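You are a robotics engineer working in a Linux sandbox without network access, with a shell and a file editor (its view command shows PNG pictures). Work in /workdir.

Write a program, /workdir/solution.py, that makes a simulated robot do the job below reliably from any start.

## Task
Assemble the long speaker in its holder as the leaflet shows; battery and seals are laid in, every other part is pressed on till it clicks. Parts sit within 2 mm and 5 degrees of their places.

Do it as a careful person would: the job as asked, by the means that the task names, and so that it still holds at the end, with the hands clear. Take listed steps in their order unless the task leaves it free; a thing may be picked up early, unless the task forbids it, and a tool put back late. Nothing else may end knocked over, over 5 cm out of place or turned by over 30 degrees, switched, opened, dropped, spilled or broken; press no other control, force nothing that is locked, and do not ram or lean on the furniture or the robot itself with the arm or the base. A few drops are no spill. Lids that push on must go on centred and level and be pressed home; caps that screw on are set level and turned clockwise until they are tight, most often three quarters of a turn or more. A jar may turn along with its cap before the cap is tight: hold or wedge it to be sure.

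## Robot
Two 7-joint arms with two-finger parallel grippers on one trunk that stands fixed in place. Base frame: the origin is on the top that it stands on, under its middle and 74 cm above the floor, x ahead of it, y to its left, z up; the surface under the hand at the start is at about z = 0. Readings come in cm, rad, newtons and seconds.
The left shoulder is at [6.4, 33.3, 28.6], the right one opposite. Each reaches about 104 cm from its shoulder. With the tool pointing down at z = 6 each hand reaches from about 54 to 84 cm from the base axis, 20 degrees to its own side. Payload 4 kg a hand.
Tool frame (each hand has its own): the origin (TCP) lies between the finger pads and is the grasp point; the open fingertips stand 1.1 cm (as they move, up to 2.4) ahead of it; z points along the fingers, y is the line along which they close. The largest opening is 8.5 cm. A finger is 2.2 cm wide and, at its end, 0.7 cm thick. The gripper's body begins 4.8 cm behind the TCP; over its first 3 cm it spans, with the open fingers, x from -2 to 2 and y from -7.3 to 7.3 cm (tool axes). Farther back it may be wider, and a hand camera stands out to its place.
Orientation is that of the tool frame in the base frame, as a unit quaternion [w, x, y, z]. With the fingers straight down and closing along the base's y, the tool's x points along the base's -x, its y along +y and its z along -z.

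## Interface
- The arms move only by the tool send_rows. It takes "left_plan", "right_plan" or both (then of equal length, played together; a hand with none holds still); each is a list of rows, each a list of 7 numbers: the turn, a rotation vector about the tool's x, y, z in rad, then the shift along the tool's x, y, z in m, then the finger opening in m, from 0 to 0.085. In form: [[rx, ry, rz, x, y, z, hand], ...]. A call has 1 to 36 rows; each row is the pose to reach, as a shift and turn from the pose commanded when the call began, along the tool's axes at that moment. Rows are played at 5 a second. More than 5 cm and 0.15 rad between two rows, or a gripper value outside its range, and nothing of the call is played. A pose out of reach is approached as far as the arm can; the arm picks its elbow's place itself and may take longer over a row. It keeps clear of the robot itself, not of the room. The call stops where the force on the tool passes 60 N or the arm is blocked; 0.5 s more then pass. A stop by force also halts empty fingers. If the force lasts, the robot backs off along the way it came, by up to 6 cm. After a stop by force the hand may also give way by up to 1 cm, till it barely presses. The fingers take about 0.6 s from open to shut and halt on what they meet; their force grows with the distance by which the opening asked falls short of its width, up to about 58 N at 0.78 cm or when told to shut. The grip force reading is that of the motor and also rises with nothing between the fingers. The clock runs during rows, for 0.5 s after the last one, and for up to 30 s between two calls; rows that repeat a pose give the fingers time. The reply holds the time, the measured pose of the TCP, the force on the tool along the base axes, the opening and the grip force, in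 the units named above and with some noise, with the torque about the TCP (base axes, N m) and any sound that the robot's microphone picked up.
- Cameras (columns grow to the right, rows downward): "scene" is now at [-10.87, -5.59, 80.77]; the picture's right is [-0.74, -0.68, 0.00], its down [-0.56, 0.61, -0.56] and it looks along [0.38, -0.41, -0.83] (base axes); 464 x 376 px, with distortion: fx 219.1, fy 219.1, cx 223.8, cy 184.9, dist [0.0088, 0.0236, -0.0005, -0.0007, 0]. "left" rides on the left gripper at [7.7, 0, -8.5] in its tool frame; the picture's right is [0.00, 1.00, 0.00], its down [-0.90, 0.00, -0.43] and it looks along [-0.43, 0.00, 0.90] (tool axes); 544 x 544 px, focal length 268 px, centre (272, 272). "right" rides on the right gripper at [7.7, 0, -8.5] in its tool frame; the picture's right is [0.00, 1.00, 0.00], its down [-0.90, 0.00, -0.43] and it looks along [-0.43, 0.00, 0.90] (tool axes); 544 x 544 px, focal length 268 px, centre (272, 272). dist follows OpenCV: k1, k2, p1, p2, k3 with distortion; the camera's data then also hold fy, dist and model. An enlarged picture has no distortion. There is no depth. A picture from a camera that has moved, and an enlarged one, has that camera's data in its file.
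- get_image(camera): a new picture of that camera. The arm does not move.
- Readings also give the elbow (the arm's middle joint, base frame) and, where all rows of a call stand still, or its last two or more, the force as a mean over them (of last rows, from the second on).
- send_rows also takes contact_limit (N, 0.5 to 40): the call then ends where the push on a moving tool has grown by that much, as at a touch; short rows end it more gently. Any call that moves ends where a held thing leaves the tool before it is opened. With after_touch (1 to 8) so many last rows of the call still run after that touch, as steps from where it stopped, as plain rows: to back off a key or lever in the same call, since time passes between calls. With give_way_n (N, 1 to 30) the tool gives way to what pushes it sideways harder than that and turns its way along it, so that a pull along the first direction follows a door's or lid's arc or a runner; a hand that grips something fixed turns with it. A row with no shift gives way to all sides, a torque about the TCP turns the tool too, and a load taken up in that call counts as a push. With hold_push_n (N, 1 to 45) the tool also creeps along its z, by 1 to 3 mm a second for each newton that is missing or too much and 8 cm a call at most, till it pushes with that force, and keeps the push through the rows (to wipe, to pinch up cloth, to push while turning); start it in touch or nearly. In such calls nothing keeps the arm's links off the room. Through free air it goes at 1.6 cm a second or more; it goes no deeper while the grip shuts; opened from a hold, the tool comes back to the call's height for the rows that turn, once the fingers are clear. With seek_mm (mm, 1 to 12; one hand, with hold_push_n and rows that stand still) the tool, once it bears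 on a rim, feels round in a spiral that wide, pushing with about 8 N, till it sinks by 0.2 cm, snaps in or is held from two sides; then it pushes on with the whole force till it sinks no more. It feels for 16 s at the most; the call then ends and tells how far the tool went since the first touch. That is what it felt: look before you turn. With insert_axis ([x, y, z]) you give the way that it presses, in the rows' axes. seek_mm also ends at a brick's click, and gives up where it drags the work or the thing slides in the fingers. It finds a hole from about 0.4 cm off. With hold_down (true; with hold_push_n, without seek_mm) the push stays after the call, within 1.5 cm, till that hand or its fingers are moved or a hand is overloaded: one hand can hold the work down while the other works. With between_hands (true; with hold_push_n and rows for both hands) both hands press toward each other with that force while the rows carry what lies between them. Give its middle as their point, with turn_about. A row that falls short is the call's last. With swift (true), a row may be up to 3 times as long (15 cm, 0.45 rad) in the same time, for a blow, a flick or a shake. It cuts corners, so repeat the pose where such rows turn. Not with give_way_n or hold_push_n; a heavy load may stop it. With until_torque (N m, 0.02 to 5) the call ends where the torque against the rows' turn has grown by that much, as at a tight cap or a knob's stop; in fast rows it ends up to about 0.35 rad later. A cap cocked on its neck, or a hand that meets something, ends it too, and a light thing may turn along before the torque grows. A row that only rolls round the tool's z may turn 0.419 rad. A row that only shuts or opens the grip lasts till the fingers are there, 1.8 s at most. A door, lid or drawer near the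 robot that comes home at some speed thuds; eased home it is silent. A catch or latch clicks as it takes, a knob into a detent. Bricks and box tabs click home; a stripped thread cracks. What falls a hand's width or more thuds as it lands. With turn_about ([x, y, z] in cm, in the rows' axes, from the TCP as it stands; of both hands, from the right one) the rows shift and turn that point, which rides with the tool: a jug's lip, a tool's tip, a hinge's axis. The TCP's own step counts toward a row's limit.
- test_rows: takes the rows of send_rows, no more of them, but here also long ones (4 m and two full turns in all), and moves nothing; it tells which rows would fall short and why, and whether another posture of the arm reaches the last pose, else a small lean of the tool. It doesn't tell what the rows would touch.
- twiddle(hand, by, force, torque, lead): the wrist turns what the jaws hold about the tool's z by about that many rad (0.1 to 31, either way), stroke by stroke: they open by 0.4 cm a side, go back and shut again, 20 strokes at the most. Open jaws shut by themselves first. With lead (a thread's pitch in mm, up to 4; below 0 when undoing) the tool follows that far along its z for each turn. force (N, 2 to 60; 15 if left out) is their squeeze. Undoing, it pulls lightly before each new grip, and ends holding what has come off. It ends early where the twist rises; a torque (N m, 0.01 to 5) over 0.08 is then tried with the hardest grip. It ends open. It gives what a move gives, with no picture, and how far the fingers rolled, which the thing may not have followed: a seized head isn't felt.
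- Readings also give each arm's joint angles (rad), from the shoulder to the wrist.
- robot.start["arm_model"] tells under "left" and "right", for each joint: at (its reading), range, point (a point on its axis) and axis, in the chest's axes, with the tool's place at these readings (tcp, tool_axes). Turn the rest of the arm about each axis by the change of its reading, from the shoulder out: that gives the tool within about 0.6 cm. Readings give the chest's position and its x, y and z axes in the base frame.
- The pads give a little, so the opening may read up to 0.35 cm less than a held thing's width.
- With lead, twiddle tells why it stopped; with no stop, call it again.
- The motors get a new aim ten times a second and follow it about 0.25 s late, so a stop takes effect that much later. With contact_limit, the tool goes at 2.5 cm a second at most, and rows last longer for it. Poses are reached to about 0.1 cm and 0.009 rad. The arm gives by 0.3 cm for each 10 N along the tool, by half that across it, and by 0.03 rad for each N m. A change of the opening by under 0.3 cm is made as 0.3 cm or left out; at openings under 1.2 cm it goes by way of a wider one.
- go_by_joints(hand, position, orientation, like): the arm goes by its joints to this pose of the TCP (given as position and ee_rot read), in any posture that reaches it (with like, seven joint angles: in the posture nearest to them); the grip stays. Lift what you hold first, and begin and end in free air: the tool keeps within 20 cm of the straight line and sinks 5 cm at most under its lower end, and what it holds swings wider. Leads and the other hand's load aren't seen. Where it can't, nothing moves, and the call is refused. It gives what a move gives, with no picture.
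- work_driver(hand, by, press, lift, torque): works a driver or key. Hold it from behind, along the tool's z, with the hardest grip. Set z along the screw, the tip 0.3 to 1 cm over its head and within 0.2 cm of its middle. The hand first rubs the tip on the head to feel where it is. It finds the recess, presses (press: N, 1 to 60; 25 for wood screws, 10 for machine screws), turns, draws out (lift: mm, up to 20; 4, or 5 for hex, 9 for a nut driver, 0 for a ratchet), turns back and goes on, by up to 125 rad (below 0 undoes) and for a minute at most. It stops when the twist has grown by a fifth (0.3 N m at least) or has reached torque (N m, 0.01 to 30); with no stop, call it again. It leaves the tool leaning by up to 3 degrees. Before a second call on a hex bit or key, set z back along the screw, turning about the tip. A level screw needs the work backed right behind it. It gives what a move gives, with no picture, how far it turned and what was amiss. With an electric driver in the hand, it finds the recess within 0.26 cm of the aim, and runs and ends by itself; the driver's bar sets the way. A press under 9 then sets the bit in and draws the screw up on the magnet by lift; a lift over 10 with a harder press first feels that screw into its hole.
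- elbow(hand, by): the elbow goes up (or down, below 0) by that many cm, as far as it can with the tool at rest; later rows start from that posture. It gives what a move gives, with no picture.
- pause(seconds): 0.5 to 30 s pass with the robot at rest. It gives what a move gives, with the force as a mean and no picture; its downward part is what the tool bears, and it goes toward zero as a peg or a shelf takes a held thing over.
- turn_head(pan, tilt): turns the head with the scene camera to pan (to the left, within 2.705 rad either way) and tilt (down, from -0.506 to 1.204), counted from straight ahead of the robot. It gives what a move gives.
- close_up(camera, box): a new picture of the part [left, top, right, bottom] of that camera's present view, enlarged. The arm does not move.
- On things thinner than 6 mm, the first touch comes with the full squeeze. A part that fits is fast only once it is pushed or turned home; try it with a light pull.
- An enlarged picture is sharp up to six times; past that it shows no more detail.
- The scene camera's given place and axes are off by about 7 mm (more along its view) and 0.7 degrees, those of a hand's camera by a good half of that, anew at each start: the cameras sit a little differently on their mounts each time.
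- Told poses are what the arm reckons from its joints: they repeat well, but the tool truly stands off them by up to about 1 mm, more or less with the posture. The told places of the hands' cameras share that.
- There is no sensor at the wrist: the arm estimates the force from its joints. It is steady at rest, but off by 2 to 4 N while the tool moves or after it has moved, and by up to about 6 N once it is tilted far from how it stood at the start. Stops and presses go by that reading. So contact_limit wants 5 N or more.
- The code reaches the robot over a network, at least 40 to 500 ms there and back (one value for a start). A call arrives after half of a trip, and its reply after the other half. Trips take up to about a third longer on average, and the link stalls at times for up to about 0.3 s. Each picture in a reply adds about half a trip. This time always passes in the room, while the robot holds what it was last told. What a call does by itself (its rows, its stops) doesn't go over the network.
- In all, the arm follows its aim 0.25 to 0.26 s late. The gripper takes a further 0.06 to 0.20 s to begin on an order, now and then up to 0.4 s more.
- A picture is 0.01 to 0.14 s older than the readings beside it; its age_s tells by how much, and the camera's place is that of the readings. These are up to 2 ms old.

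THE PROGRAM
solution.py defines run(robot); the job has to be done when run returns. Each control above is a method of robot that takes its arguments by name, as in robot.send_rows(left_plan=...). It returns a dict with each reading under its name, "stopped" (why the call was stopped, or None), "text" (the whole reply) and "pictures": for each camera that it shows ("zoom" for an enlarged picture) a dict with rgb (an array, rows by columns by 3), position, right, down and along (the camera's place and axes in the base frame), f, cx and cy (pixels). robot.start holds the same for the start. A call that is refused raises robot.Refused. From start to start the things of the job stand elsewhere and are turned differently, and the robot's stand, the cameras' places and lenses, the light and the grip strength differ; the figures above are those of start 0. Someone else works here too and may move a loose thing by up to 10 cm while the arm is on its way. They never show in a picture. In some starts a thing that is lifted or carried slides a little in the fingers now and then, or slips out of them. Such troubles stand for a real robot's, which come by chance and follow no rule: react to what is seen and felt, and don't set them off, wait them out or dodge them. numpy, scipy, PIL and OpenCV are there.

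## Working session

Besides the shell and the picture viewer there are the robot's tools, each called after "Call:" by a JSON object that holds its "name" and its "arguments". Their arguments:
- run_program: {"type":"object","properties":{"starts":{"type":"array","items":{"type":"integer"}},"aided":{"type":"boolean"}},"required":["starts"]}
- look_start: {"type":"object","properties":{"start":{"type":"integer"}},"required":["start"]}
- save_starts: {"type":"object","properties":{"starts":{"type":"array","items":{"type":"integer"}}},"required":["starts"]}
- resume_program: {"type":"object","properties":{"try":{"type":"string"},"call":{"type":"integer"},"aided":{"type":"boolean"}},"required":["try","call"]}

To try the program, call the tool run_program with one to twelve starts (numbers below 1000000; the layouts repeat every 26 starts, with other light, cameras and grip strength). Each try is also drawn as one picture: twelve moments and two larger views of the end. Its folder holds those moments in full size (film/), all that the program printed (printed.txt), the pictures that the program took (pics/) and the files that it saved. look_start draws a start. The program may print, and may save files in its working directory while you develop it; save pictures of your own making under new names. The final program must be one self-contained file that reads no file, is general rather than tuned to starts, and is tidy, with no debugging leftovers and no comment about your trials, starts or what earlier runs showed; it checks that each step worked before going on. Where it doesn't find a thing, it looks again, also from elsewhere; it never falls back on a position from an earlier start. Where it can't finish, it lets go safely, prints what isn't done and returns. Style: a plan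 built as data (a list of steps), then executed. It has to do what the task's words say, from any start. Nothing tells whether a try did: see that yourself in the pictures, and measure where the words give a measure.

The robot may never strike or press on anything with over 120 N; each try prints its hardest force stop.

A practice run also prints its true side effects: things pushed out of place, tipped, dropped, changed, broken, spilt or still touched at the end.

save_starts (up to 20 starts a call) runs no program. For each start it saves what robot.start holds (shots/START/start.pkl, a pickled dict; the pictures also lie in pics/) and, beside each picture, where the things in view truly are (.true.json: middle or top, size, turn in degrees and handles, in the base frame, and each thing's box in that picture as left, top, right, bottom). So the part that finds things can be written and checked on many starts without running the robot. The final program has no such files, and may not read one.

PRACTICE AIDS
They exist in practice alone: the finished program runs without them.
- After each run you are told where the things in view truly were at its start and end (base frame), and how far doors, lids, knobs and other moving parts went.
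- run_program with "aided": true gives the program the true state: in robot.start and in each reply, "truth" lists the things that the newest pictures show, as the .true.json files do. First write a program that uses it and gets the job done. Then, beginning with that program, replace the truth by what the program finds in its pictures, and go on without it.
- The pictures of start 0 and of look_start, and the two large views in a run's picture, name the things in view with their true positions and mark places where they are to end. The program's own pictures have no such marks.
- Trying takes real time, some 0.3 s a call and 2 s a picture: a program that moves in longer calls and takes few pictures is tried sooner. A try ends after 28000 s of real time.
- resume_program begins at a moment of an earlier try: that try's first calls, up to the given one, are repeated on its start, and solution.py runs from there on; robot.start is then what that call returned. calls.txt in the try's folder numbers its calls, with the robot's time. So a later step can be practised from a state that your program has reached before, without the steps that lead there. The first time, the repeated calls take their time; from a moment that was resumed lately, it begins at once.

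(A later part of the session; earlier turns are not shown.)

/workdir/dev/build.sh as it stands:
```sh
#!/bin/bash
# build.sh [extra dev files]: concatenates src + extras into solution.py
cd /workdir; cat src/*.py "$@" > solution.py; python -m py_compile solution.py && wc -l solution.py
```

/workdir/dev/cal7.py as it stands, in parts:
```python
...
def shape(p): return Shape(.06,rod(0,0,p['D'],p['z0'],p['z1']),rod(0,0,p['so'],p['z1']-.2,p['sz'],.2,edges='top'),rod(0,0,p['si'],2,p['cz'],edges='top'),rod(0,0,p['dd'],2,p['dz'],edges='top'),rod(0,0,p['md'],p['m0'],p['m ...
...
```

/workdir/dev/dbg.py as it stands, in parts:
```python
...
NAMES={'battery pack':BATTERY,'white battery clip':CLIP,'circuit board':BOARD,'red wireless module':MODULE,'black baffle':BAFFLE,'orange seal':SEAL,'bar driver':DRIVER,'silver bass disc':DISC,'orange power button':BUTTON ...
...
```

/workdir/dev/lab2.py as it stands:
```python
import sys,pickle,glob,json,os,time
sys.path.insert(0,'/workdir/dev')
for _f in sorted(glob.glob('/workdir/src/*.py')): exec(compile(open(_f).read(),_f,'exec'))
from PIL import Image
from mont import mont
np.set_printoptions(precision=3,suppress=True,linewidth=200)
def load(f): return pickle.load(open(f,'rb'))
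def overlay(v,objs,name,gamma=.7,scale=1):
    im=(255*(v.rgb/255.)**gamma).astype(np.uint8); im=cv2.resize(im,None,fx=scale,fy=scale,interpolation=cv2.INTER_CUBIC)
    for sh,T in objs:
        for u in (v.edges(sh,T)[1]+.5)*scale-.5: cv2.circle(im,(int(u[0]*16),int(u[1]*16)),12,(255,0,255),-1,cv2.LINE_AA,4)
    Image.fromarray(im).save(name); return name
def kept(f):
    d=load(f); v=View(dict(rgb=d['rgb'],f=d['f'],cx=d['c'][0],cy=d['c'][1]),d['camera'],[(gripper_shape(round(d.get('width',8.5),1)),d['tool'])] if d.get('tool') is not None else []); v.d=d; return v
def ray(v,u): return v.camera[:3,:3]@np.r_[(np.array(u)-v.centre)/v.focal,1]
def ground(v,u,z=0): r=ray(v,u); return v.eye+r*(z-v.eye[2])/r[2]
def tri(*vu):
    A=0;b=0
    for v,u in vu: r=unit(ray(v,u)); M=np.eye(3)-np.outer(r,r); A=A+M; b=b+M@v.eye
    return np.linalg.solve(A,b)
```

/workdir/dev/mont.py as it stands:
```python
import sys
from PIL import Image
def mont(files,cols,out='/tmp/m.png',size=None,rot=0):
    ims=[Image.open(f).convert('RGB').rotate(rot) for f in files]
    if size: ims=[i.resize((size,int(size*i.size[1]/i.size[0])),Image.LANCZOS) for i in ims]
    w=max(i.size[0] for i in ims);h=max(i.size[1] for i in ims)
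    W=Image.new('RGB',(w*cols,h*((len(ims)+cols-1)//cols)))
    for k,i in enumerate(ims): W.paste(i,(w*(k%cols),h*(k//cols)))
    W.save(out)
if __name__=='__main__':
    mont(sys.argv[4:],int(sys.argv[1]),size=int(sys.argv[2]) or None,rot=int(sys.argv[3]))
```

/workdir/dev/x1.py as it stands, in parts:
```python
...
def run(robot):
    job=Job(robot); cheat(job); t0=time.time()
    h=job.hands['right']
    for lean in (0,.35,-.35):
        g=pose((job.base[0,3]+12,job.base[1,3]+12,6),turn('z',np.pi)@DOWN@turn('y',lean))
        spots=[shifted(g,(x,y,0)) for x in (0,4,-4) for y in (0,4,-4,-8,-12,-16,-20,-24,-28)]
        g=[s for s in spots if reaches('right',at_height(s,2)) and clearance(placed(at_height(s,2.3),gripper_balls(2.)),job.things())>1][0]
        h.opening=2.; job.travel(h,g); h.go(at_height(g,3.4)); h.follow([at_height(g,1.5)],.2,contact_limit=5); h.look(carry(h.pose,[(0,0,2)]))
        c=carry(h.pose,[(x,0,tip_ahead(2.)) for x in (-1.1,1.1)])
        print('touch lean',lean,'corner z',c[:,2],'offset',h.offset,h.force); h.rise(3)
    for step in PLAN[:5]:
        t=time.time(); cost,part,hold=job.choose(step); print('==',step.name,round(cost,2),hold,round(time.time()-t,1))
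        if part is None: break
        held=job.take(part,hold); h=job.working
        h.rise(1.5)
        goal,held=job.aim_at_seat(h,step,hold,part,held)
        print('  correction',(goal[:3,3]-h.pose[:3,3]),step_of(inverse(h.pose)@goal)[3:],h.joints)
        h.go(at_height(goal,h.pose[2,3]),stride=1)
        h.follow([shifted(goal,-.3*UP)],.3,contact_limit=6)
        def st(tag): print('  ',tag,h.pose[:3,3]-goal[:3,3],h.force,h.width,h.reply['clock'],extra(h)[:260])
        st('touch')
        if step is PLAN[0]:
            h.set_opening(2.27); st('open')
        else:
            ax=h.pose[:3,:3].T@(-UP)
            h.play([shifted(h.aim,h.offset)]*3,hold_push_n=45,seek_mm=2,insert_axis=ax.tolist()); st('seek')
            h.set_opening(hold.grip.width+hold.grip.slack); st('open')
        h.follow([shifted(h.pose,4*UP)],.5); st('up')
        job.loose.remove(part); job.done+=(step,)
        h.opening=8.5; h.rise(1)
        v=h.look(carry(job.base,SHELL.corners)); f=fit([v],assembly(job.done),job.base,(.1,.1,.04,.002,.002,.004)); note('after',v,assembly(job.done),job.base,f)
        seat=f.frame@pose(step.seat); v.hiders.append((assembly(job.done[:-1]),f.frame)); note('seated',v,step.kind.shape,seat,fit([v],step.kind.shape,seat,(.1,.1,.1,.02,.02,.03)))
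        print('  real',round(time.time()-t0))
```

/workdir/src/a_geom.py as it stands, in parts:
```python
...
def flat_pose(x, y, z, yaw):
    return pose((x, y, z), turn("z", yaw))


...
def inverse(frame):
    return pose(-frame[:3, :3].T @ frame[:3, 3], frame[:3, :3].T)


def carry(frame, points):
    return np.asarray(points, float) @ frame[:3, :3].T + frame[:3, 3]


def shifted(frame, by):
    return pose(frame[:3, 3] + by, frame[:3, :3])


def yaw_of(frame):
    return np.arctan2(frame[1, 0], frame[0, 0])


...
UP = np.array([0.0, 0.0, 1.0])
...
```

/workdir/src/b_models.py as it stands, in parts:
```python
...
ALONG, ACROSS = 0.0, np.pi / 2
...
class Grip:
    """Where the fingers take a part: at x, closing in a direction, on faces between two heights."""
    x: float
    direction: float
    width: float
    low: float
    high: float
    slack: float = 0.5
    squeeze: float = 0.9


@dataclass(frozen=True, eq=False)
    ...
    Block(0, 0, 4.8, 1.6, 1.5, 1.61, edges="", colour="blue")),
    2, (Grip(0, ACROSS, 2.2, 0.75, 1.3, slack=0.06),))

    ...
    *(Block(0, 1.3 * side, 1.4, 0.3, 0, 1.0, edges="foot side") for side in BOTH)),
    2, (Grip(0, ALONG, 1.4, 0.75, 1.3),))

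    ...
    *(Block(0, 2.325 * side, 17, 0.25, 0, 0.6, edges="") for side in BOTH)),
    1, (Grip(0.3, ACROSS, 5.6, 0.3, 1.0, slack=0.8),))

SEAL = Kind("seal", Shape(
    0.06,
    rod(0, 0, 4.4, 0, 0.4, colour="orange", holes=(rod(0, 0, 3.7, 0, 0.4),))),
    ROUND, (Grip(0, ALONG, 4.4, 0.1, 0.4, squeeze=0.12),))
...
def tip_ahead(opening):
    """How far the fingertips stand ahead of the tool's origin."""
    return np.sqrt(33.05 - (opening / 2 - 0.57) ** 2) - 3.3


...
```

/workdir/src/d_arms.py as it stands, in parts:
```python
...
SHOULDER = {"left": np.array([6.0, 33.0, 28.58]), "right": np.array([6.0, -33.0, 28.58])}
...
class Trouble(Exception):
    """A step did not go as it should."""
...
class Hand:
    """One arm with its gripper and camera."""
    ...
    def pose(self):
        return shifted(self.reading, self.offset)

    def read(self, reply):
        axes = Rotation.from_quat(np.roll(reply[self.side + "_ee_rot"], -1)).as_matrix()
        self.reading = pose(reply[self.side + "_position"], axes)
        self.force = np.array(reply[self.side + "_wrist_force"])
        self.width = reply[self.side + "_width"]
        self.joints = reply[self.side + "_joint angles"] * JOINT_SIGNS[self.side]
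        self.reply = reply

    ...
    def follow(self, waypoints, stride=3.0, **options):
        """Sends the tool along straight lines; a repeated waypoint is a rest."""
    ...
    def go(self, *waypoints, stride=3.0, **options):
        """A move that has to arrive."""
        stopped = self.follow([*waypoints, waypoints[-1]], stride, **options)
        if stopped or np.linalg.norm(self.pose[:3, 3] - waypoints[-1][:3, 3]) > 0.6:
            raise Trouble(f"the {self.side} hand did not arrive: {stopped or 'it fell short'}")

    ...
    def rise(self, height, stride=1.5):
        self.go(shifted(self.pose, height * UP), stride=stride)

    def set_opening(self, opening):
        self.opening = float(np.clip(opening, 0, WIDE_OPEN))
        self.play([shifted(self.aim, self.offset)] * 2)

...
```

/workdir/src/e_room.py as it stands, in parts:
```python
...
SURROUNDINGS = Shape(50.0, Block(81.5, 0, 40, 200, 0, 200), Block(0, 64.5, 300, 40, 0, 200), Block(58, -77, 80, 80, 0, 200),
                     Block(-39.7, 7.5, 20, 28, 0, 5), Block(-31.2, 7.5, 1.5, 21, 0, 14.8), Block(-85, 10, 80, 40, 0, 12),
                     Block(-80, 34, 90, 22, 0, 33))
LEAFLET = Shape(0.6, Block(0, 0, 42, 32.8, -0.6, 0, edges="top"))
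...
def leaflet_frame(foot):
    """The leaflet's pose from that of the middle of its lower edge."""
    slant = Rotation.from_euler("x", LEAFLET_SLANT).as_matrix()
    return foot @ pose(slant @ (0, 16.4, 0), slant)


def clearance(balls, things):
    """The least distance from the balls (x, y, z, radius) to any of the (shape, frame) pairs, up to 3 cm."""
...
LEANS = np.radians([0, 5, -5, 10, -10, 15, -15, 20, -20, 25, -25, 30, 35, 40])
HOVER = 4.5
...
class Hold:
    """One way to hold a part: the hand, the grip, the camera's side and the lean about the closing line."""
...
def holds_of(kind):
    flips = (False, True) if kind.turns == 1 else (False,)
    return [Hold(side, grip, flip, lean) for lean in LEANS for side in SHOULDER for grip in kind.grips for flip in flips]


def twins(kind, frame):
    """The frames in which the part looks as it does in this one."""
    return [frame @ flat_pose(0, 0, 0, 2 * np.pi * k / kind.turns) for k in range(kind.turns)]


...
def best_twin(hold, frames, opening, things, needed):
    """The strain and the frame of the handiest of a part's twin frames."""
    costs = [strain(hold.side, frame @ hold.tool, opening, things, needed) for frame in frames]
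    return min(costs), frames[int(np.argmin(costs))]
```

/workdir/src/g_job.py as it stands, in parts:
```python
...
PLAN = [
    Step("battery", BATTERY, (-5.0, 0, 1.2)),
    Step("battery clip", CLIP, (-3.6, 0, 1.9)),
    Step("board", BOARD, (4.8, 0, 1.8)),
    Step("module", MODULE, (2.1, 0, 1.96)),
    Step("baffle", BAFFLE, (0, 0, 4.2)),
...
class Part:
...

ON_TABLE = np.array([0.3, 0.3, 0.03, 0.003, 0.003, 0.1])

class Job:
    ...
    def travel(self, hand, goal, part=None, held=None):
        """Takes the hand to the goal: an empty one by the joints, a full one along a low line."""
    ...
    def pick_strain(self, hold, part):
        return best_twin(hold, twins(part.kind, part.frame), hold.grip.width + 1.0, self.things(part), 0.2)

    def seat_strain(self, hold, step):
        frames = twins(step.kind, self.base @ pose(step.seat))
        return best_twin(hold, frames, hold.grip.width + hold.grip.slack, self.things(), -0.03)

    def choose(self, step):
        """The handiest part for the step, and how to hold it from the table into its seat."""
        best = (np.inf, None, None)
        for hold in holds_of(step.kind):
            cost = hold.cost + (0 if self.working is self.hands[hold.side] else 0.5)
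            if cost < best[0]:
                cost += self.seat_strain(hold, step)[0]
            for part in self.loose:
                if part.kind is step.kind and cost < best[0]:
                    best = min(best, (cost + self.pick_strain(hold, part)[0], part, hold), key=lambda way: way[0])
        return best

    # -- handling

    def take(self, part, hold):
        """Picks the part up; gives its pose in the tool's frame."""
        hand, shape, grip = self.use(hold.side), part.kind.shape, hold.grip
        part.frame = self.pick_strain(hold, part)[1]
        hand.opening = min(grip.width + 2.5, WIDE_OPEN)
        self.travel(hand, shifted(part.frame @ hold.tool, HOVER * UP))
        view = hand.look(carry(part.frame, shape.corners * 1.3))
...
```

Call:
{"name": "resume_program", "arguments": {"try": "014_start21", "call": 46}}

```text
start 21: the program ran to its end; ended at 152 s after 37 calls; force stops 0; side effects: bar battery is still touched; bar shell is still touched; picture: runs/015_start21/film.png
truly, at the start (base frame, cm): battery pack middle [18.8, 30.6, 0.8], turned 143.0 degrees; orange seal middle [21.9, -9.6, 0.2], turned -11.0 degrees; orange seal middle [12.2, -14.3, 0.2], turned 107.0 degrees; white battery clip middle [36.9, 0.8, 0.7], turned 82.0 degrees; circuit board middle [28.8, 31.4, 2.2], turned -52.0 degrees; red wireless module middle [8.7, 26.3, 0.5], turned 16.0 degrees; black baffle middle [28.4, 14.9, 0.9], turned -87.0 degrees; bar driver middle [6.5, 13.4, 1.3], turned 98.0 degrees; bar driver middle [39.9, -30.9, 1.3], turned 178.0 degrees; silver bass disc middle [41.1, -20.8, 0.8], turned 168.0 degrees; ribbed volume knob middle [27.9, -2.6, 0.8], turned 130.0 degrees; long grille middle [21.2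, -26.5, 0.8], turned -14.0 degrees; leaflet middle [50.4, 15.4, 13.3], turned -88.0 degrees; header card middle [26.5, 41.2, 7.4], turned -180.0 degrees; long divider middle [26.5, 44.4, 2.1], turned -180.0 degrees; short divider middle [33.6, 50.8, 2.1], turned -180.0 degrees
truly, at the end (base frame, cm): battery pack middle [19.0, 14.9, 2.0], turned -90.0 degrees; orange seal middle [21.9, -9.6, 0.2], turned -11.0 degrees; orange seal middle [12.2, -14.3, 0.2], turned 107.0 degrees; white battery clip middle [36.9, 0.8, 0.7], turned 82.0 degrees; circuit board middle [28.8, 31.4, 2.2], turned -52.0 degrees; red wireless module middle [8.7, 26.3, 0.5], turned 16.0 degrees; black baffle middle [28.4, 14.9, 0.9], turned -87.0 degrees; bar driver middle [6.5, 13.4, 1.3], turned 98.0 degrees; bar driver middle [39.9, -30.9, 1.3], turned 178.0 degrees; silver bass disc middle [41.1, -20.8, 0.8], turned 168.0 degrees; ribbed volume knob middle [27.9, -2.6, 0.8], turned 130.0 degrees; long grille middle [21.2, -26.5, 0.8], turned -14.0 degrees; long grey shell middle [19.0, 10.0, 2.8], turned -90.0 degrees; header card middle [26.5, 41.2, 7.4], turned -180.0 degrees; long divider middle [26.5, 44.4, 2.1], turned -180.0 degrees; leaflet middle [50.4, 15.4, 13.3], turned -88.0 degrees
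[(1.3, 2.21, 51.3), (2.0, 2.21, 19.7), (2.1, 2.32, 0.0), (2.15, 2.21, 46.5), (2.19, 2.21, 10.9)] 
[(1.3, 2.21, 48.0), (2.15, 2.37, 0.0), (2.2, 2.21, 10.9), (2.22, 2.21, 10.7), (2.25, 2.21, 10.6)] 
[(1.3, 2.21, 48.1), (2.19, 2.21, 11.4)] 
[(1.3, 2.21, 48.6), (2.21, 2.21, 10.2)] 
[(1.3, 2.21, 48.1), (2.23, 2.21, 10.7)] 
[(1.3, 2.21, 47.7), (2.3, 2.39, 0.1), (2.25, 2.39, 0.0), (2.2, 2.21, 9.5)] 
[(1.3, 2.21, 48.1), (2.6, 2.32, 0.0), (2.28, 2.32, 0.0)] 
[(1.3, 2.21, 50.6), (2.6, 2.32, 0.2), (2.22, 2.21, 10.7)] 
[(1.3, 2.21, 48.3), (2.6, 2.28, 0.0), (2.2, 2.28, 0.0)] 
[(1.3, 2.21, 51.0), (2.6, 2.32, 0.0), (2.15, 2.21, 48.3)] 
[(1.9, 2.21, 19.4), (2.25, 2.39, 0.0)] 
[(1.3, 2.21, 51.0), (3.2, 2.39, 0.1), (2.28, 2.39, 0.0)]
```

```bash
cd /workdir && cat > dev/x2.py <<'E'

def run(robot):
    h=Hand(robot,'right'); h.mount_error=np.eye(4); p0=h.pose
    def z():
        T=robot.get_image(camera='right')['truth']+robot.get_image(camera='scene')['truth']
        return {t['name'][-5:]:t['centre'] for t in T if t['name'] in('long grey shell','battery pack')}
    for seq in ([1.3,2.21,2.21],[1.3,2.3,'a','a','a'],[1.3,2.3,'b','b','b']):
        out=[]
        for w in seq:
            h.set_opening(h.width if w=='a' else h.width-.1 if w=='b' else w); out.append((round(h.opening,2),h.width,h.reply['right_grip_force']))
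        h.go(shifted(p0,1*UP),stride=.3); print(out,h.width,z())
        h.go(p0,stride=.3)
    for up in (.6,1.,1.3,1.6,1.9,2.2):
        h.set_opening(1.3); h.go(shifted(p0,(0,0,0)),stride=.5)
        if up==.6:
            h.set_opening(2.21); h.go(shifted(p0,(0,0,.15)),stride=.3); h.go(shifted(p0,(0,-4.8,.15)),stride=.2); print('slide',h.width,h.force,z())
            p0=shifted(p0,(0,-6,.1)); h.go(p0)
        h.go(shifted(p0,up*UP)); h.set_opening(3.2); print('tip z',round(h.pose[2,3]-tip_ahead(h.width),2),'max',h.width)
E
dev/build.sh dev/dbg.py dev/x2.py
```

```text
951 solution.py
```

Call:
{"name": "resume_program", "arguments": {"try": "014_start21", "call": 46, "aided": true}}

```text
start 21: the program crashed; ended at 139 s after 35 calls; force stops 0; side effects: bar shell is still touched; bar battery is still touched; picture: runs/016_start21/film.png
truly, at the start (base frame, cm): battery pack middle [18.8, 30.6, 0.8], turned 143.0 degrees; orange seal middle [21.9, -9.6, 0.2], turned -11.0 degrees; orange seal middle [12.2, -14.3, 0.2], turned 107.0 degrees; white battery clip middle [36.9, 0.8, 0.7], turned 82.0 degrees; circuit board middle [28.8, 31.4, 2.2], turned -52.0 degrees; red wireless module middle [8.7, 26.3, 0.5], turned 16.0 degrees; black baffle middle [28.4, 14.9, 0.9], turned -87.0 degrees; bar driver middle [6.5, 13.4, 1.3], turned 98.0 degrees; bar driver middle [39.9, -30.9, 1.3], turned 178.0 degrees; silver bass disc middle [41.1, -20.8, 0.8], turned 168.0 degrees; ribbed volume knob middle [27.9, -2.6, 0.8], turned 130.0 degrees; long grille middle [21.2, -26.5, 0.8], turned -14.0 degrees; leaflet middle [50.4, 15.4, 13.3], turned -88.0 degrees; header card middle [26.5, 41.2, 7.4], turned -180.0 degrees; long divider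 middle [26.5, 44.4, 2.1], turned -180.0 degrees; short divider middle [33.6, 50.8, 2.1], turned -180.0 degrees
truly, at the end (base frame, cm): battery pack middle [19.0, 9.3, 5.0], turned -94.0 degrees; orange seal middle [21.9, -9.6, 0.2], turned -11.0 degrees; orange seal middle [12.2, -14.3, 0.2], turned 107.0 degrees; white battery clip middle [36.9, 0.8, 0.7], turned 82.0 degrees; circuit board middle [28.8, 31.4, 2.2], turned -52.0 degrees; red wireless module middle [8.7, 26.3, 0.5], turned 16.0 degrees; black baffle middle [28.4, 14.9, 0.9], turned -87.0 degrees; bar driver middle [6.5, 13.4, 1.3], turned 98.0 degrees; bar driver middle [39.9, -30.9, 1.3], turned 178.0 degrees; silver bass disc middle [41.1, -20.8, 0.8], turned 168.0 degrees; ribbed volume knob middle [27.9, -2.6, 0.8], turned 130.0 degrees; long grille middle [21.2, -26.5, 0.8], turned -14.0 degrees; long grey shell middle [19.0, 10.0, 2.8], turned -90.0 degrees; leaflet middle [50.4, 15.4, 13.3], turned -88.0 degrees; header card middle [26.5, 41.2, 7.4], turned -180.0 degrees; long divider middle [26.5, 44.4, 2.1], turned -180.0 degrees
[(1.3, 2.21, 51.3), (2.21, 2.21, 10.7), (2.21, 2.21, 10.9)] 2.21 {' pack': [19.0, 14.9, 2.9], 'shell': [19.0, 10.0, 2.8]}
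[(1.3, 2.21, 48.1), (2.3, 2.28, 0.0), (2.28, 2.28, 0.0), (2.28, 2.28, 0.1), (2.28, 2.28, 0.0)] 2.28 {' pack': [19.0, 15.0, 2.9], 'shell': [19.0, 10.0, 3.7]}
[(1.3, 2.21, 42.7), (2.3, 2.37, 0.0), (2.27, 2.37, 0.0), (2.27, 2.37, 0.1), (2.27, 2.37, 0.0)] 2.37 {' pack': [19.0, 14.9, 3.0], 'shell': [19.0, 10.0, 3.8]}
slide 2.21 [0.8 3.3 5.4] {' pack': [19.1, 10.8, 4.8], 'shell': [19.0, 10.0, 2.8]}
Traceback (most recent call last):
  File "solution.py", line 951, in run
    h.go(shifted(p0,up*UP)); h.set_opening(3.2); print('tip z',round(h.pose[2,3]-tip_ahead(h.width),2),'max',h.width)
    ~~~~^^^^^^^^^^^^^^^^^^^
  File "solution.py", line 575, in go
    raise Trouble(f"the {self.side} hand did not arrive: {stopped or 'it fell short'}")
<run_path>.Trouble: the right hand did not arrive: it fell short
```

```bash
cd /workdir
python - <<'E'
s=open('src/b_models.py').read()
s=s.replace("    squeeze: float = 0.9\n","    squeeze: float = 0.9\n    slide: float = 0.0\n")
s=s.replace("Grip(0, ACROSS, 2.2, 0.75, 1.3, slack=0.06)","Grip(2.75, ACROSS, 2.2, 0.8, 1.6, slack=0.1, slide=1.9)")
s=s.replace("Grip(0, ALONG, 1.4, 0.75, 1.3)","Grip(0, ALONG, 1.4, 0.93, 1.3)")
s=s.replace("Grip(0.3, ACROSS, 5.6, 0.3, 1.0, slack=0.8)","Grip(0.3, ACROSS, 5.6, 0.6, 1.0, slack=0.8)")
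open('src/b_models.py','w').write(s)
s=open('src/e_room.py').read()
s=s.replace('''    flips = (False, True) if kind.turns == 1 else (False,)
    return [Hold(side, grip, flip, lean) for lean in LEANS for side in SHOULDER for grip in kind.grips for flip in flips]''','''    return [Hold(side, grip, flip, lean) for lean in LEANS for side in SHOULDER for grip in kind.grips
            for flip in (False, True) if not flip or grip.x]''')
open('src/e_room.py','w').write(s)
s=open('src/g_job.py').read()
s=s.replace('''        frames = twins(step.kind, self.base @ pose(step.seat))
''','''        frames = twins(step.kind, self.base @ pose(step.seat))[:1 if hold.grip.x else None]
''')
open('src/g_job.py','w').write(s)
s=open('dev/x1.py').read()
a=s.index("    for lean in (0,.35"); b=s.index("    for step in PLAN[:5]")
s=s[:a]+s[b:]
s=s.replace("PLAN[:5]","PLAN")
s=s.replace("h.set_opening(2.27); st('open')","h.set_opening(2.4); st('open'); h.follow([shifted(h.pose,job.base[:3,0]*1.9)],.25); st('slid'); h.set_opening(1.6)")
s=s.replace("        if step is PLAN[0]:","        if step.kind is SEAL:\n            h.set_opening(5); st('open')\n        elif step is PLAN[0]:")
s=s.replace("h.opening=8.5; h.rise(1)","h.set_opening(8.5)")
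open('dev/x1.py','w').write(s)
E
dev/build.sh dev/dbg.py dev/x1.py
```

```text
978 solution.py
```

Call:
{"name": "run_program", "arguments": {"starts": [21], "aided": true}}

```text
start 21: the program ran to its end; ended at 161 s after 71 calls; force stops 0; side effects: none; picture: runs/017_start21/film.png
truly, at the start (base frame, cm): battery pack middle [18.8, 30.6, 0.8], turned 143.0 degrees; orange seal middle [21.9, -9.6, 0.2], turned -11.0 degrees; orange seal middle [12.2, -14.3, 0.2], turned 107.0 degrees; white battery clip middle [36.9, 0.8, 0.7], turned 82.0 degrees; circuit board middle [28.8, 31.4, 2.2], turned -52.0 degrees; red wireless module middle [8.7, 26.3, 0.5], turned 16.0 degrees; black baffle middle [28.4, 14.9, 0.9], turned -87.0 degrees; bar driver middle [6.5, 13.4, 1.3], turned 98.0 degrees; bar driver middle [39.9, -30.9, 1.3], turned 178.0 degrees; silver bass disc middle [41.1, -20.8, 0.8], turned 168.0 degrees; ribbed volume knob middle [27.9, -2.6, 0.8], turned 130.0 degrees; long grille middle [21.2, -26.5, 0.8], turned -14.0 degrees; leaflet middle [50.4, 15.4, 13.3], turned -88.0 degrees; header card middle [26.5, 41.2, 7.4], turned -180.0 degrees; long divider middle [26.5, 44.4, 2.1], turned -180.0 degrees; short divider middle [33.6, 50.8, 2.1], turned -180.0 degrees
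truly, at the end (base frame, cm): battery pack middle [19.0, 15.0, 2.0], turned -90.0 degrees; orange seal middle [21.9, -9.6, 0.2], turned -11.0 degrees; orange seal middle [12.2, -14.3, 0.2], turned 107.0 degrees; white battery clip middle [19.9, 13.7, 2.6], turned 90.0 degrees; circuit board middle [19.0, 5.3, 4.1], turned -91.0 degrees; red wireless module middle [8.7, 26.3, 0.5], turned 16.0 degrees; black baffle middle [28.4, 14.9, 0.9], turned -87.0 degrees; bar driver middle [6.5, 13.4, 1.3], turned 98.0 degrees; bar driver middle [39.9, -30.9, 1.3], turned 178.0 degrees; ribbed volume knob middle [27.9, -2.6, 0.8], turned 130.0 degrees; orange power button middle [12.5, -5.8, 0.6], turned 56.0 degrees; long grille middle [21.2, -26.5, 0.8], turned -14.0 degrees; long grey shell middle [19.0, 10.0, 2.8], turned -90.0 degrees; leaflet middle [50.4, 15.4, 13.3], turned -88.0 degrees; header card middle [26.5, 41.2, 7.4], turned -180.0 degrees; short divider middle [19.4, 50.8, 2.1], turned -180.0 degrees
7  0.015  0.078  0.013  0.009 -0.008] 
  real 36
== battery clip 0.88 Hold(side='right', grip=Grip(x=0, direction=0.0, width=1.4, low=0.93, high=1.3, slack=0.5, squeeze=0.9, slide=0.0), flip=False, lean=np.float64(0.0)) 0.1
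  007_on_table match 0.74 [ 0.111 -0.049 -0.011 -0.    -0.001 -0.005] 
  008_gripped match 0.69 [ 0.046  0.014 -0.027 -0.008 -0.001  0.001] w 1.4 F 42.4 t 84.3
  009_in_hand match 0.58 [-0.001 -0.026 -0.028 -0.011 -0.     0.   ] w 1.4 F 42.6 t 90.6
  010_shell match 0.67 [ 0.107  0.019 -0.013  0.001 -0.001  0.   ] 
  correction [-0.098 -0.158 -4.163] [-0.005  0.016 -0.005] [ 1.299  0.649  0.002  1.679 -0.007  0.806  1.311]
   touch [0.038 0.058 0.873] [ 0.3 -1.1  0.7] 1.4 96.6 stopped in row 14 (right hand): the force on the tool changed by as much as was asked; the commanded pose now lies on the row's line, as far along as the tool got
   seek [ 0.548 -0.032  0.863] [1.8 1.1 9.9] 1.4 102.8 the right tool went since the first touch: [0.49, -0.1, -0.01]
   open [ 0.528 -0.062  0.833] [-0.6 -1.5  1.3] 1.89 104.7 
   up [ 0.388 -0.252  4.543] [-0.2 -1.9 -0.1] 1.89 107.4 
  011_after match 0.64 [ 0.095  0.06  -0.027  0.001 -0.001 -0.   ] 
  012_seated match 0.52 [-0.026  0.086  0.019  0.001  0.016  0.007] 
  real 68
== board 0.19 Hold(side='right', grip=Grip(x=0.2, direction=0.0, width=1.6, low=0.96, high=1.56, slack=0.4, squeeze=0.9, slide=0.0), flip=False, lean=np.float64(0.08726646259971647)) 0.1
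  013_on_table match 0.66 [ 0.15  -0.01  -0.024 -0.    -0.001 -0.005] 
  014_gripped match 0.66 [-0.021  0.011 -0.022  0.001 -0.002 -0.003] w 1.61 F 37.8 t 122.7
  015_in_hand match 0.66 [-0.005 -0.002 -0.004 -0.001  0.     0.004] w 1.61 F 37.7 t 129.2
  016_shell match 0.53 [-0.038  0.046 -0.073  0.001 -0.001  0.001] 
  correction [-0.075  0.124 -4.259] [-0.005  0.004  0.004] [ 1.447  0.504 -0.197  1.998  0.021  0.618  1.26 ]
   touch [ 0.015 -0.094  0.159] [0.5 0.2 2.6] 1.61 135.7 stopped in row 16 (right hand): the force on the tool changed by as much as was asked; the commanded pose now lies on the row's line, as far along as the tool got
   seek [-0.035 -0.064  0.129] [ 2.4 -5.2 10.9] 1.61 153.2 the right tool went since the first touch: [-0.06, 0.02, -0.02]
   open [-0.035 -0.064  0.119] [ 1.1 -0.9  1. ] 2.0 155.5 
   up [-0.115  0.086  3.999] [ 1.1 -0.6 -0.6] 2.0 158.1 
  017_after match 0.59 [ 0.061  0.016 -0.056  0.001 -0.001 -0.002] 
  018_seated match 0.71 [-0.006 -0.039  0.091 -0.01  -0.003 -0.003] 
  real 121
== module inf None 0.2
```

```bash
cd /workdir && head -14 runs/017_start21/printed.txt | cut -c1-200; python dev/mont.py 4 450 0 runs/017_start21/{003,005,008,009,010,011,015,017}*.jpg
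```

```text
13 parts 4
== battery 1.24 Hold(side='right', grip=Grip(x=2.75, direction=1.5707963267948966, width=2.2, low=0.8, high=1.6, slack=0.1, squeeze=0.9, slide=1.9), flip=False, lean=np.float64(-0.08726646259971647)) 
  001_on_table match 0.77 [-0.167 -0.009  0.045  0.    -0.001  0.001] 
  002_gripped match 0.77 [ 0.015  0.002  0.028 -0.001 -0.002 -0.004] w 2.21 F 50.6 t 45.1
  003_in_hand match 0.79 [-0.035  0.005  0.036 -0.     0.02  -0.004] w 2.21 F 51.2 t 54.7
  004_shell match 0.57 [ 0.121  0.075 -0.007 -0.    -0.003  0.002] 
  correction [ 0.006 -0.037 -4.666] [-0.005 -0.026 -0.006] [ 1.096  0.707  0.332  1.63  -0.288  0.927 -0.023]
   touch [0.044 0.067 0.026] [ 1.8 -0.4  1. ] 2.21 61.5 stopped in row 17 (right hand): the force on the tool changed by as much as was asked; the commanded pose now lies on the row's line, as far alo
   open [ 0.044 -0.003  0.096] [ 2.   0.6 -0.1] 2.28 63.2 
   slid [-0.006 -1.573  0.196] [0.9 4.7 0.4] 2.28 65.6 
   up [ 0.044 -2.043  4.156] [ 0.7 -1.  -1. ] 1.56 69.5 
  005_after match 0.61 [ 0.131  0.033 -0.026  0.    -0.002  0.001] 
  006_seated match 0.74 [ 0.017  0.015  0.078  0.013  0.009 -0.008] 
  real 36
```

View /tmp/m.png

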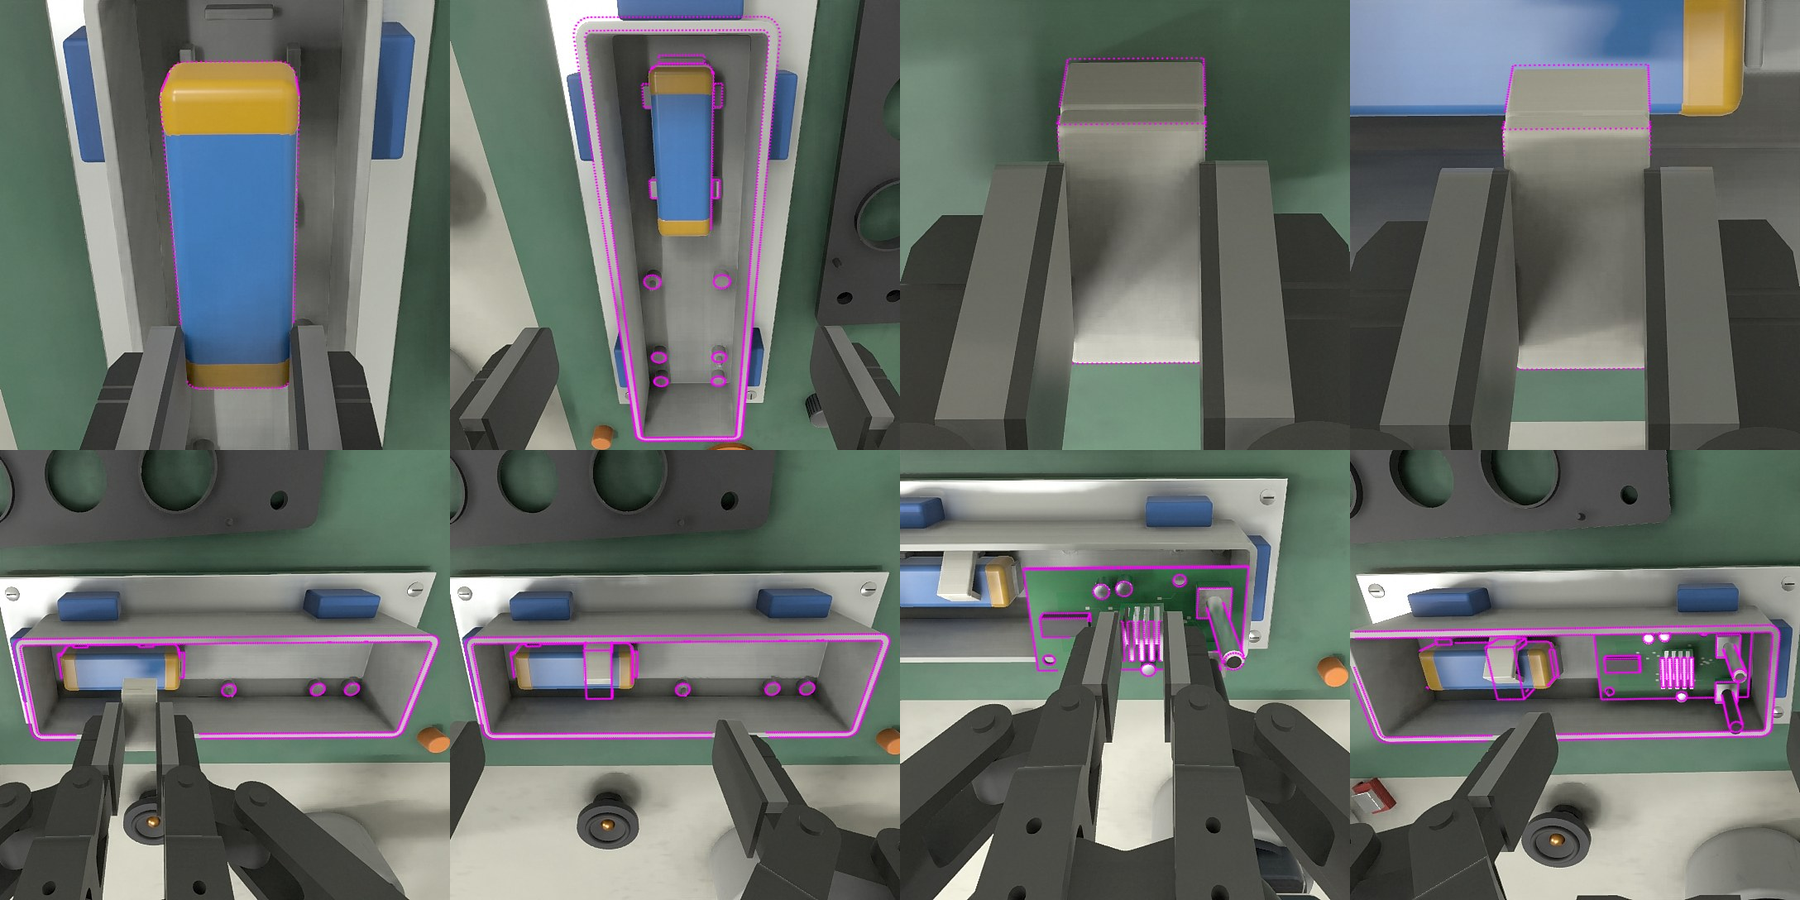

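```bash
cd /workdir && python - <<'E'
s=open('src/g_job.py').read()
a=s.index("    def choose(self, step):"); b=s.index("    # -- handling")
s=s[:a]+'''    def ranked(self, kind, strain_of):
        """The feasible holds with their costs, the cheapest first."""
        costs = {hold: hold.cost + strain_of(hold)[0] + 0.5 * (self.working is not self.hands[hold.side])
                 for hold in holds_of(kind)}
        return {hold: costs[hold] for hold in sorted(costs, key=costs.get) if costs[hold] < np.inf}

    def free_spots(self, part):
        """Frames on the table where the part can lie with room round it, the nearest first."""
        reach = np.linalg.norm(part.kind.shape.high[:2])
        places = carry(self.base, [(x, y, 0) for x in range(-24, 41, 4) for y in range(-24, 21, 4)])
        places = [p for p in places if clearance(np.array([[*p, reach]]), self.things(part)) > 2.5]
        places.sort(key=lambda p: np.linalg.norm(p - part.frame[:3, 3]) + np.linalg.norm(p - self.base[:3, 3]))
        yaws = np.arange(0, 2 * np.pi / part.kind.turns, np.pi / 6)
        return [flat_pose(*place, yaw) for place in places for yaw in yaws]

    def choose(self, step):
        """The handiest part for the step, the hold to pick it with, and where to regrip it if that is better."""
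        seating = self.ranked(step.kind, lambda hold: self.seat_strain(hold, step))
        ways = []
        for part in (part for part in self.loose if part.kind is step.kind and seating):
            picking = self.ranked(step.kind, lambda hold: self.pick_strain(hold, part))
            ways += [(seating[hold] + picking[hold], part, hold, None) for hold in seating if hold in picking]
            pairs = [(picking[first] + 2 * seating[second] + REGRIP_COST, first, second)
                     for first in list(picking)[:3] for second in list(seating)[:2]]
            for cost, first, second in sorted(pairs, key=lambda pair: pair[0]):
                if all(cost < way[0] for way in ways):
                    ways += [(cost, part, first, spot) for spot in self.regrip_spot(part, first, second)]
        if not ways:
            raise Trouble("no hand can take it from where it lies into its seat")
        return min(ways, key=lambda way: way[0])

    def regrip_spot(self, part, first, second):
        """A list with one frame where one hold can lay the part down and the other take it up, if there is any."""
        for spot in self.free_spots(part):
            frames, things = twins(part.kind, spot), self.things(part)
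            cost, frame = best_twin(first, frames, first.grip.width + 1.0, things, 0.8)
            if cost < 1 and best_twin(second, frames, second.grip.width + 1.0, things, 0.8)[0] < 1:
                return [frame]
        return []

'''+s[b:]
s=s.replace("ON_TABLE = ","REGRIP_COST = 5.0\nON_TABLE = ")
s+='''
    def lay_down(self, hand, part, held, frame):
        """Puts the held part on the table."""
        goal = frame @ inverse(held)
        self.travel(hand, shifted(goal, 2.5 * UP), part, held)
        hand.go(shifted(goal, 0.7 * UP), stride=0.6)
        hand.follow([shifted(goal, -0.4 * UP)], 0.15, contact_limit=6)
        lying = hand.pose @ held
        part.frame = flat_pose(*lying[:2, 3], 0, yaw_of(lying))
        hand.set_opening(hand.width + 1.0)
        hand.rise(HOVER)
'''
open('src/g_job.py','w').write(s)
E
cat > dev/t2.py <<'E'
from lab2 import *
exec(open('/workdir/dev/dbg.py').read())
class Fake:
    def __init__(s,st): s.start=st
def layout(s):
    seen={}
    for f in glob.glob(f'/workdir/shots/{s}/pics/*.true.json'):
        d=json.load(open(f)); d=d if isinstance(d,list) else d['things']
        for t in d: seen[(t['name'],round(t['centre'][0]/3),round(t['centre'][1]/3))]=t
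    return list(seen.values())
def mkjob(s):
    job=Job(Fake(load(f'/workdir/shots/{s}/start.pkl')))
    for t in layout(s):
        fr=flat_pose(*t['centre'][:2],0,np.radians(t['yaw']))
        if t['name'] in NAMES: job.loose.append(Part(NAMES[t['name']],fr))
        if t['name']=='header card': job.base=flat_pose(t['centre'][0]-7.5,t['centre'][1]-31.2,0,-np.pi/2)
        if t['name']=='leaflet': job.furniture.append((LEAFLET,leaflet_frame(fr@pose((0,-9.65,0)))))
    job.furniture.append((SURROUNDINGS,job.base)); return job
if __name__=='__main__':
  for s in map(int,sys.argv[1:]):
    job=mkjob(s); job.working=job.hands['right']; out=[]; t=time.time()
    for step in PLAN:
        if any(p.kind is step.kind for p in job.loose):
            try:
                c,part,hold,spot=job.choose(step); txt=f"{hold.side[0]}{np.degrees(hold.lean):.0f}"
                if spot is not None:
                    part.frame=spot; c,part,hold,spot=job.choose(step); txt+=f">{hold.side[0]}{np.degrees(hold.lean):.0f}"+('!' if spot is not None else '')
                job.working=job.hands[hold.side]
            except Trouble:
                part=[p for p in job.loose if p.kind is step.kind][0]; txt='XXX'+str(part.frame[:2,3])+str(len(job.ranked(step.kind,lambda h:job.seat_strain(h,step))))
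            job.loose.remove(part)
        else: txt='-'
        out.append(txt); job.done+=(step,)
    print(s,job.base[:2,3].round(),' '.join(out),round(time.time()-t))
E
cd dev; (python t2.py 0 1 2 3 4 5 6 7 8 9 10 11 12 > /tmp/a.txt &  python t2.py 13 14 15 16 17 18 19 20 21 22 23 24 25 > /tmp/b.txt; wait); cat /tmp/a.txt /tmp/b.txt
```

```text
0 [ 29. -40.] l-10 l15 r0 r-5 r0 r5 r-15 r5 r-15 r0 r0 r0 r0 15
1 [ 29. -40.] r10 l0>r-5 r0 r-5 r0 r5 r0 r-10 l15 r0 r0 r0 r0 19
2 [ 29. -40.] l10 r-5 r0 - r10 r5 r0 r5 l15 r0 r0 - r0 18
3 [ 29. -40.] l10 l-15 r0 r-5 r0 r5 r0 r5 l20 r0 - - r0 14
4 [ 29. -40.] XXX[ 16.6 -38.7]18 r-5 r0 l15 r0 r5 r0 r5 r0 r-5 r0 r0 r0 19
13 [ 29. -50.] r10 l5>r0 r-20>r0 l-10>r0 r0 r0 r0 r0 r0 r0 - r5 r0 16
14 [ 29. -40.] r10 r-15 l0>r0 r5 r0 r5 r0 r5 r0 r0 r0 l20>r0 r0 22
15 [ 29. -40.] l-10 r-5 r0 - r0 r5 - - - r0 r0 r0 r0 12
16 [19. 10.] r25>r0 r0 r5 r25>r0 r0 r-5 l0 l10 l25 l0 l0 l0 l0 32
17 [ 29. -40.] l-15 XXX[ 35.  -35.7]9 l0>r0 r5 r0 r5 r0 r5 l15 r0 r0 r0 r0 17
18 [ 29. -40.] l10 l15 r0 r-5 r0 l5 - l0 r0 r0 - r0 r0 13
19 [ 19. -20.] l-10 l0 l0>l0 l0 l0 l5 r0>l0 r0 - r-10 r0>l0 - l10 22
20 [ 29. -45.] l15 r-15 l30 - r0 r0 - r0 r0 - r0 r0 r0 17
21 [19. 10.] r-5 r0 r0 XXX[ 8.7 26.3]15 r0 r5 l0 l5 r5 r0 - r0 l0 30
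22 [ 24. -35.] l0 l0 l10 r0>l5 l5 r-10 l35>l5 l-5 r-10 r-10 r10 r-5 r0>l0 19
23 [ 24. -40.] l-15 r-15 r-10 XXX[ 13.1 -36.9]12 l10 r15 r-15 r-10 r-5 r-10 r5 r0 r20 13Traceback (most recent call last):
  File "/workdir/dev/t2.py", line 25, in <module>
    c,part,hold,spot=job.choose(step); txt=f"{hold.side[0]}{np.degrees(hold.lean):.0f}"
                     ~~~~~~~~~~^^^^^^
  File "/workdir/src/g_job.py", line 123, in choose
    seating = self.ranked(step.kind, lambda hold: self.seat_strain(hold, step))
  File "/workdir/src/g_job.py", line 108, in ranked
    costs = {hold: hold.cost + strain_of(hold)[0] + 0.5 * (self.working is not self.hands[hold.side])
                               ~~~~~~~~~^^^^^^
  File "/workdir/src/g_job.py", line 123, in <lambda>
    seating = self.ranked(step.kind, lambda hold: self.seat_strain(hold, step))
                                                  ~~~~~~~~~~~~~~~~^^^^^^^^^^^^
  File "/workdir/src/g_job.py", line 103, in seat_strain
    frames = twins(step.kind, self.base @ pose(step.seat))[:1 if hold.grip.x else None]
                              ~~~~~~~~~~^~~~~~~~~~~~~~~~~
ValueError: matmul: Input operand 0 does not have enough dimensions (has 0, gufunc core with signature (n?,k),(k,m?)->(n?,m?) requires 1)
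Traceback (most recent call last):
  File "/workdir/dev/t2.py", line 25, in <module>
    c,part,hold,spot=job.choose(step); txt=f"{hold.side[0]}{np.degrees(hold.lean):.0f}"
                     ~~~~~~~~~~^^^^^^
  File "/workdir/src/g_job.py", line 123, in choose
    seating = self.ranked(step.kind, lambda hold: self.seat_strain(hold, step))
  File "/workdir/src/g_job.py", line 108, in ranked
    costs = {hold: hold.cost + strain_of(hold)[0] + 0.5 * (self.working is not self.hands[hold.side])
                               ~~~~~~~~~^^^^^^
  File "/workdir/src/g_job.py", line 123, in <lambda>
    seating = self.ranked(step.kind, lambda hold: self.seat_strain(hold, step))
                                                  ~~~~~~~~~~~~~~~~^^^^^^^^^^^^
  File "/workdir/src/g_job.py", line 103, in seat_strain
    frames = twins(step.kind, self.base @ pose(step.seat))[:1 if hold.grip.x else None]
                              ~~~~~~~~~~^~~~~~~~~~~~~~~~~
ValueError: matmul: Input operand 0 does not have enough dimensions (has 0, gufunc core with signature (n?,k),(k,m?)->(n?,m?) requires 1)
```

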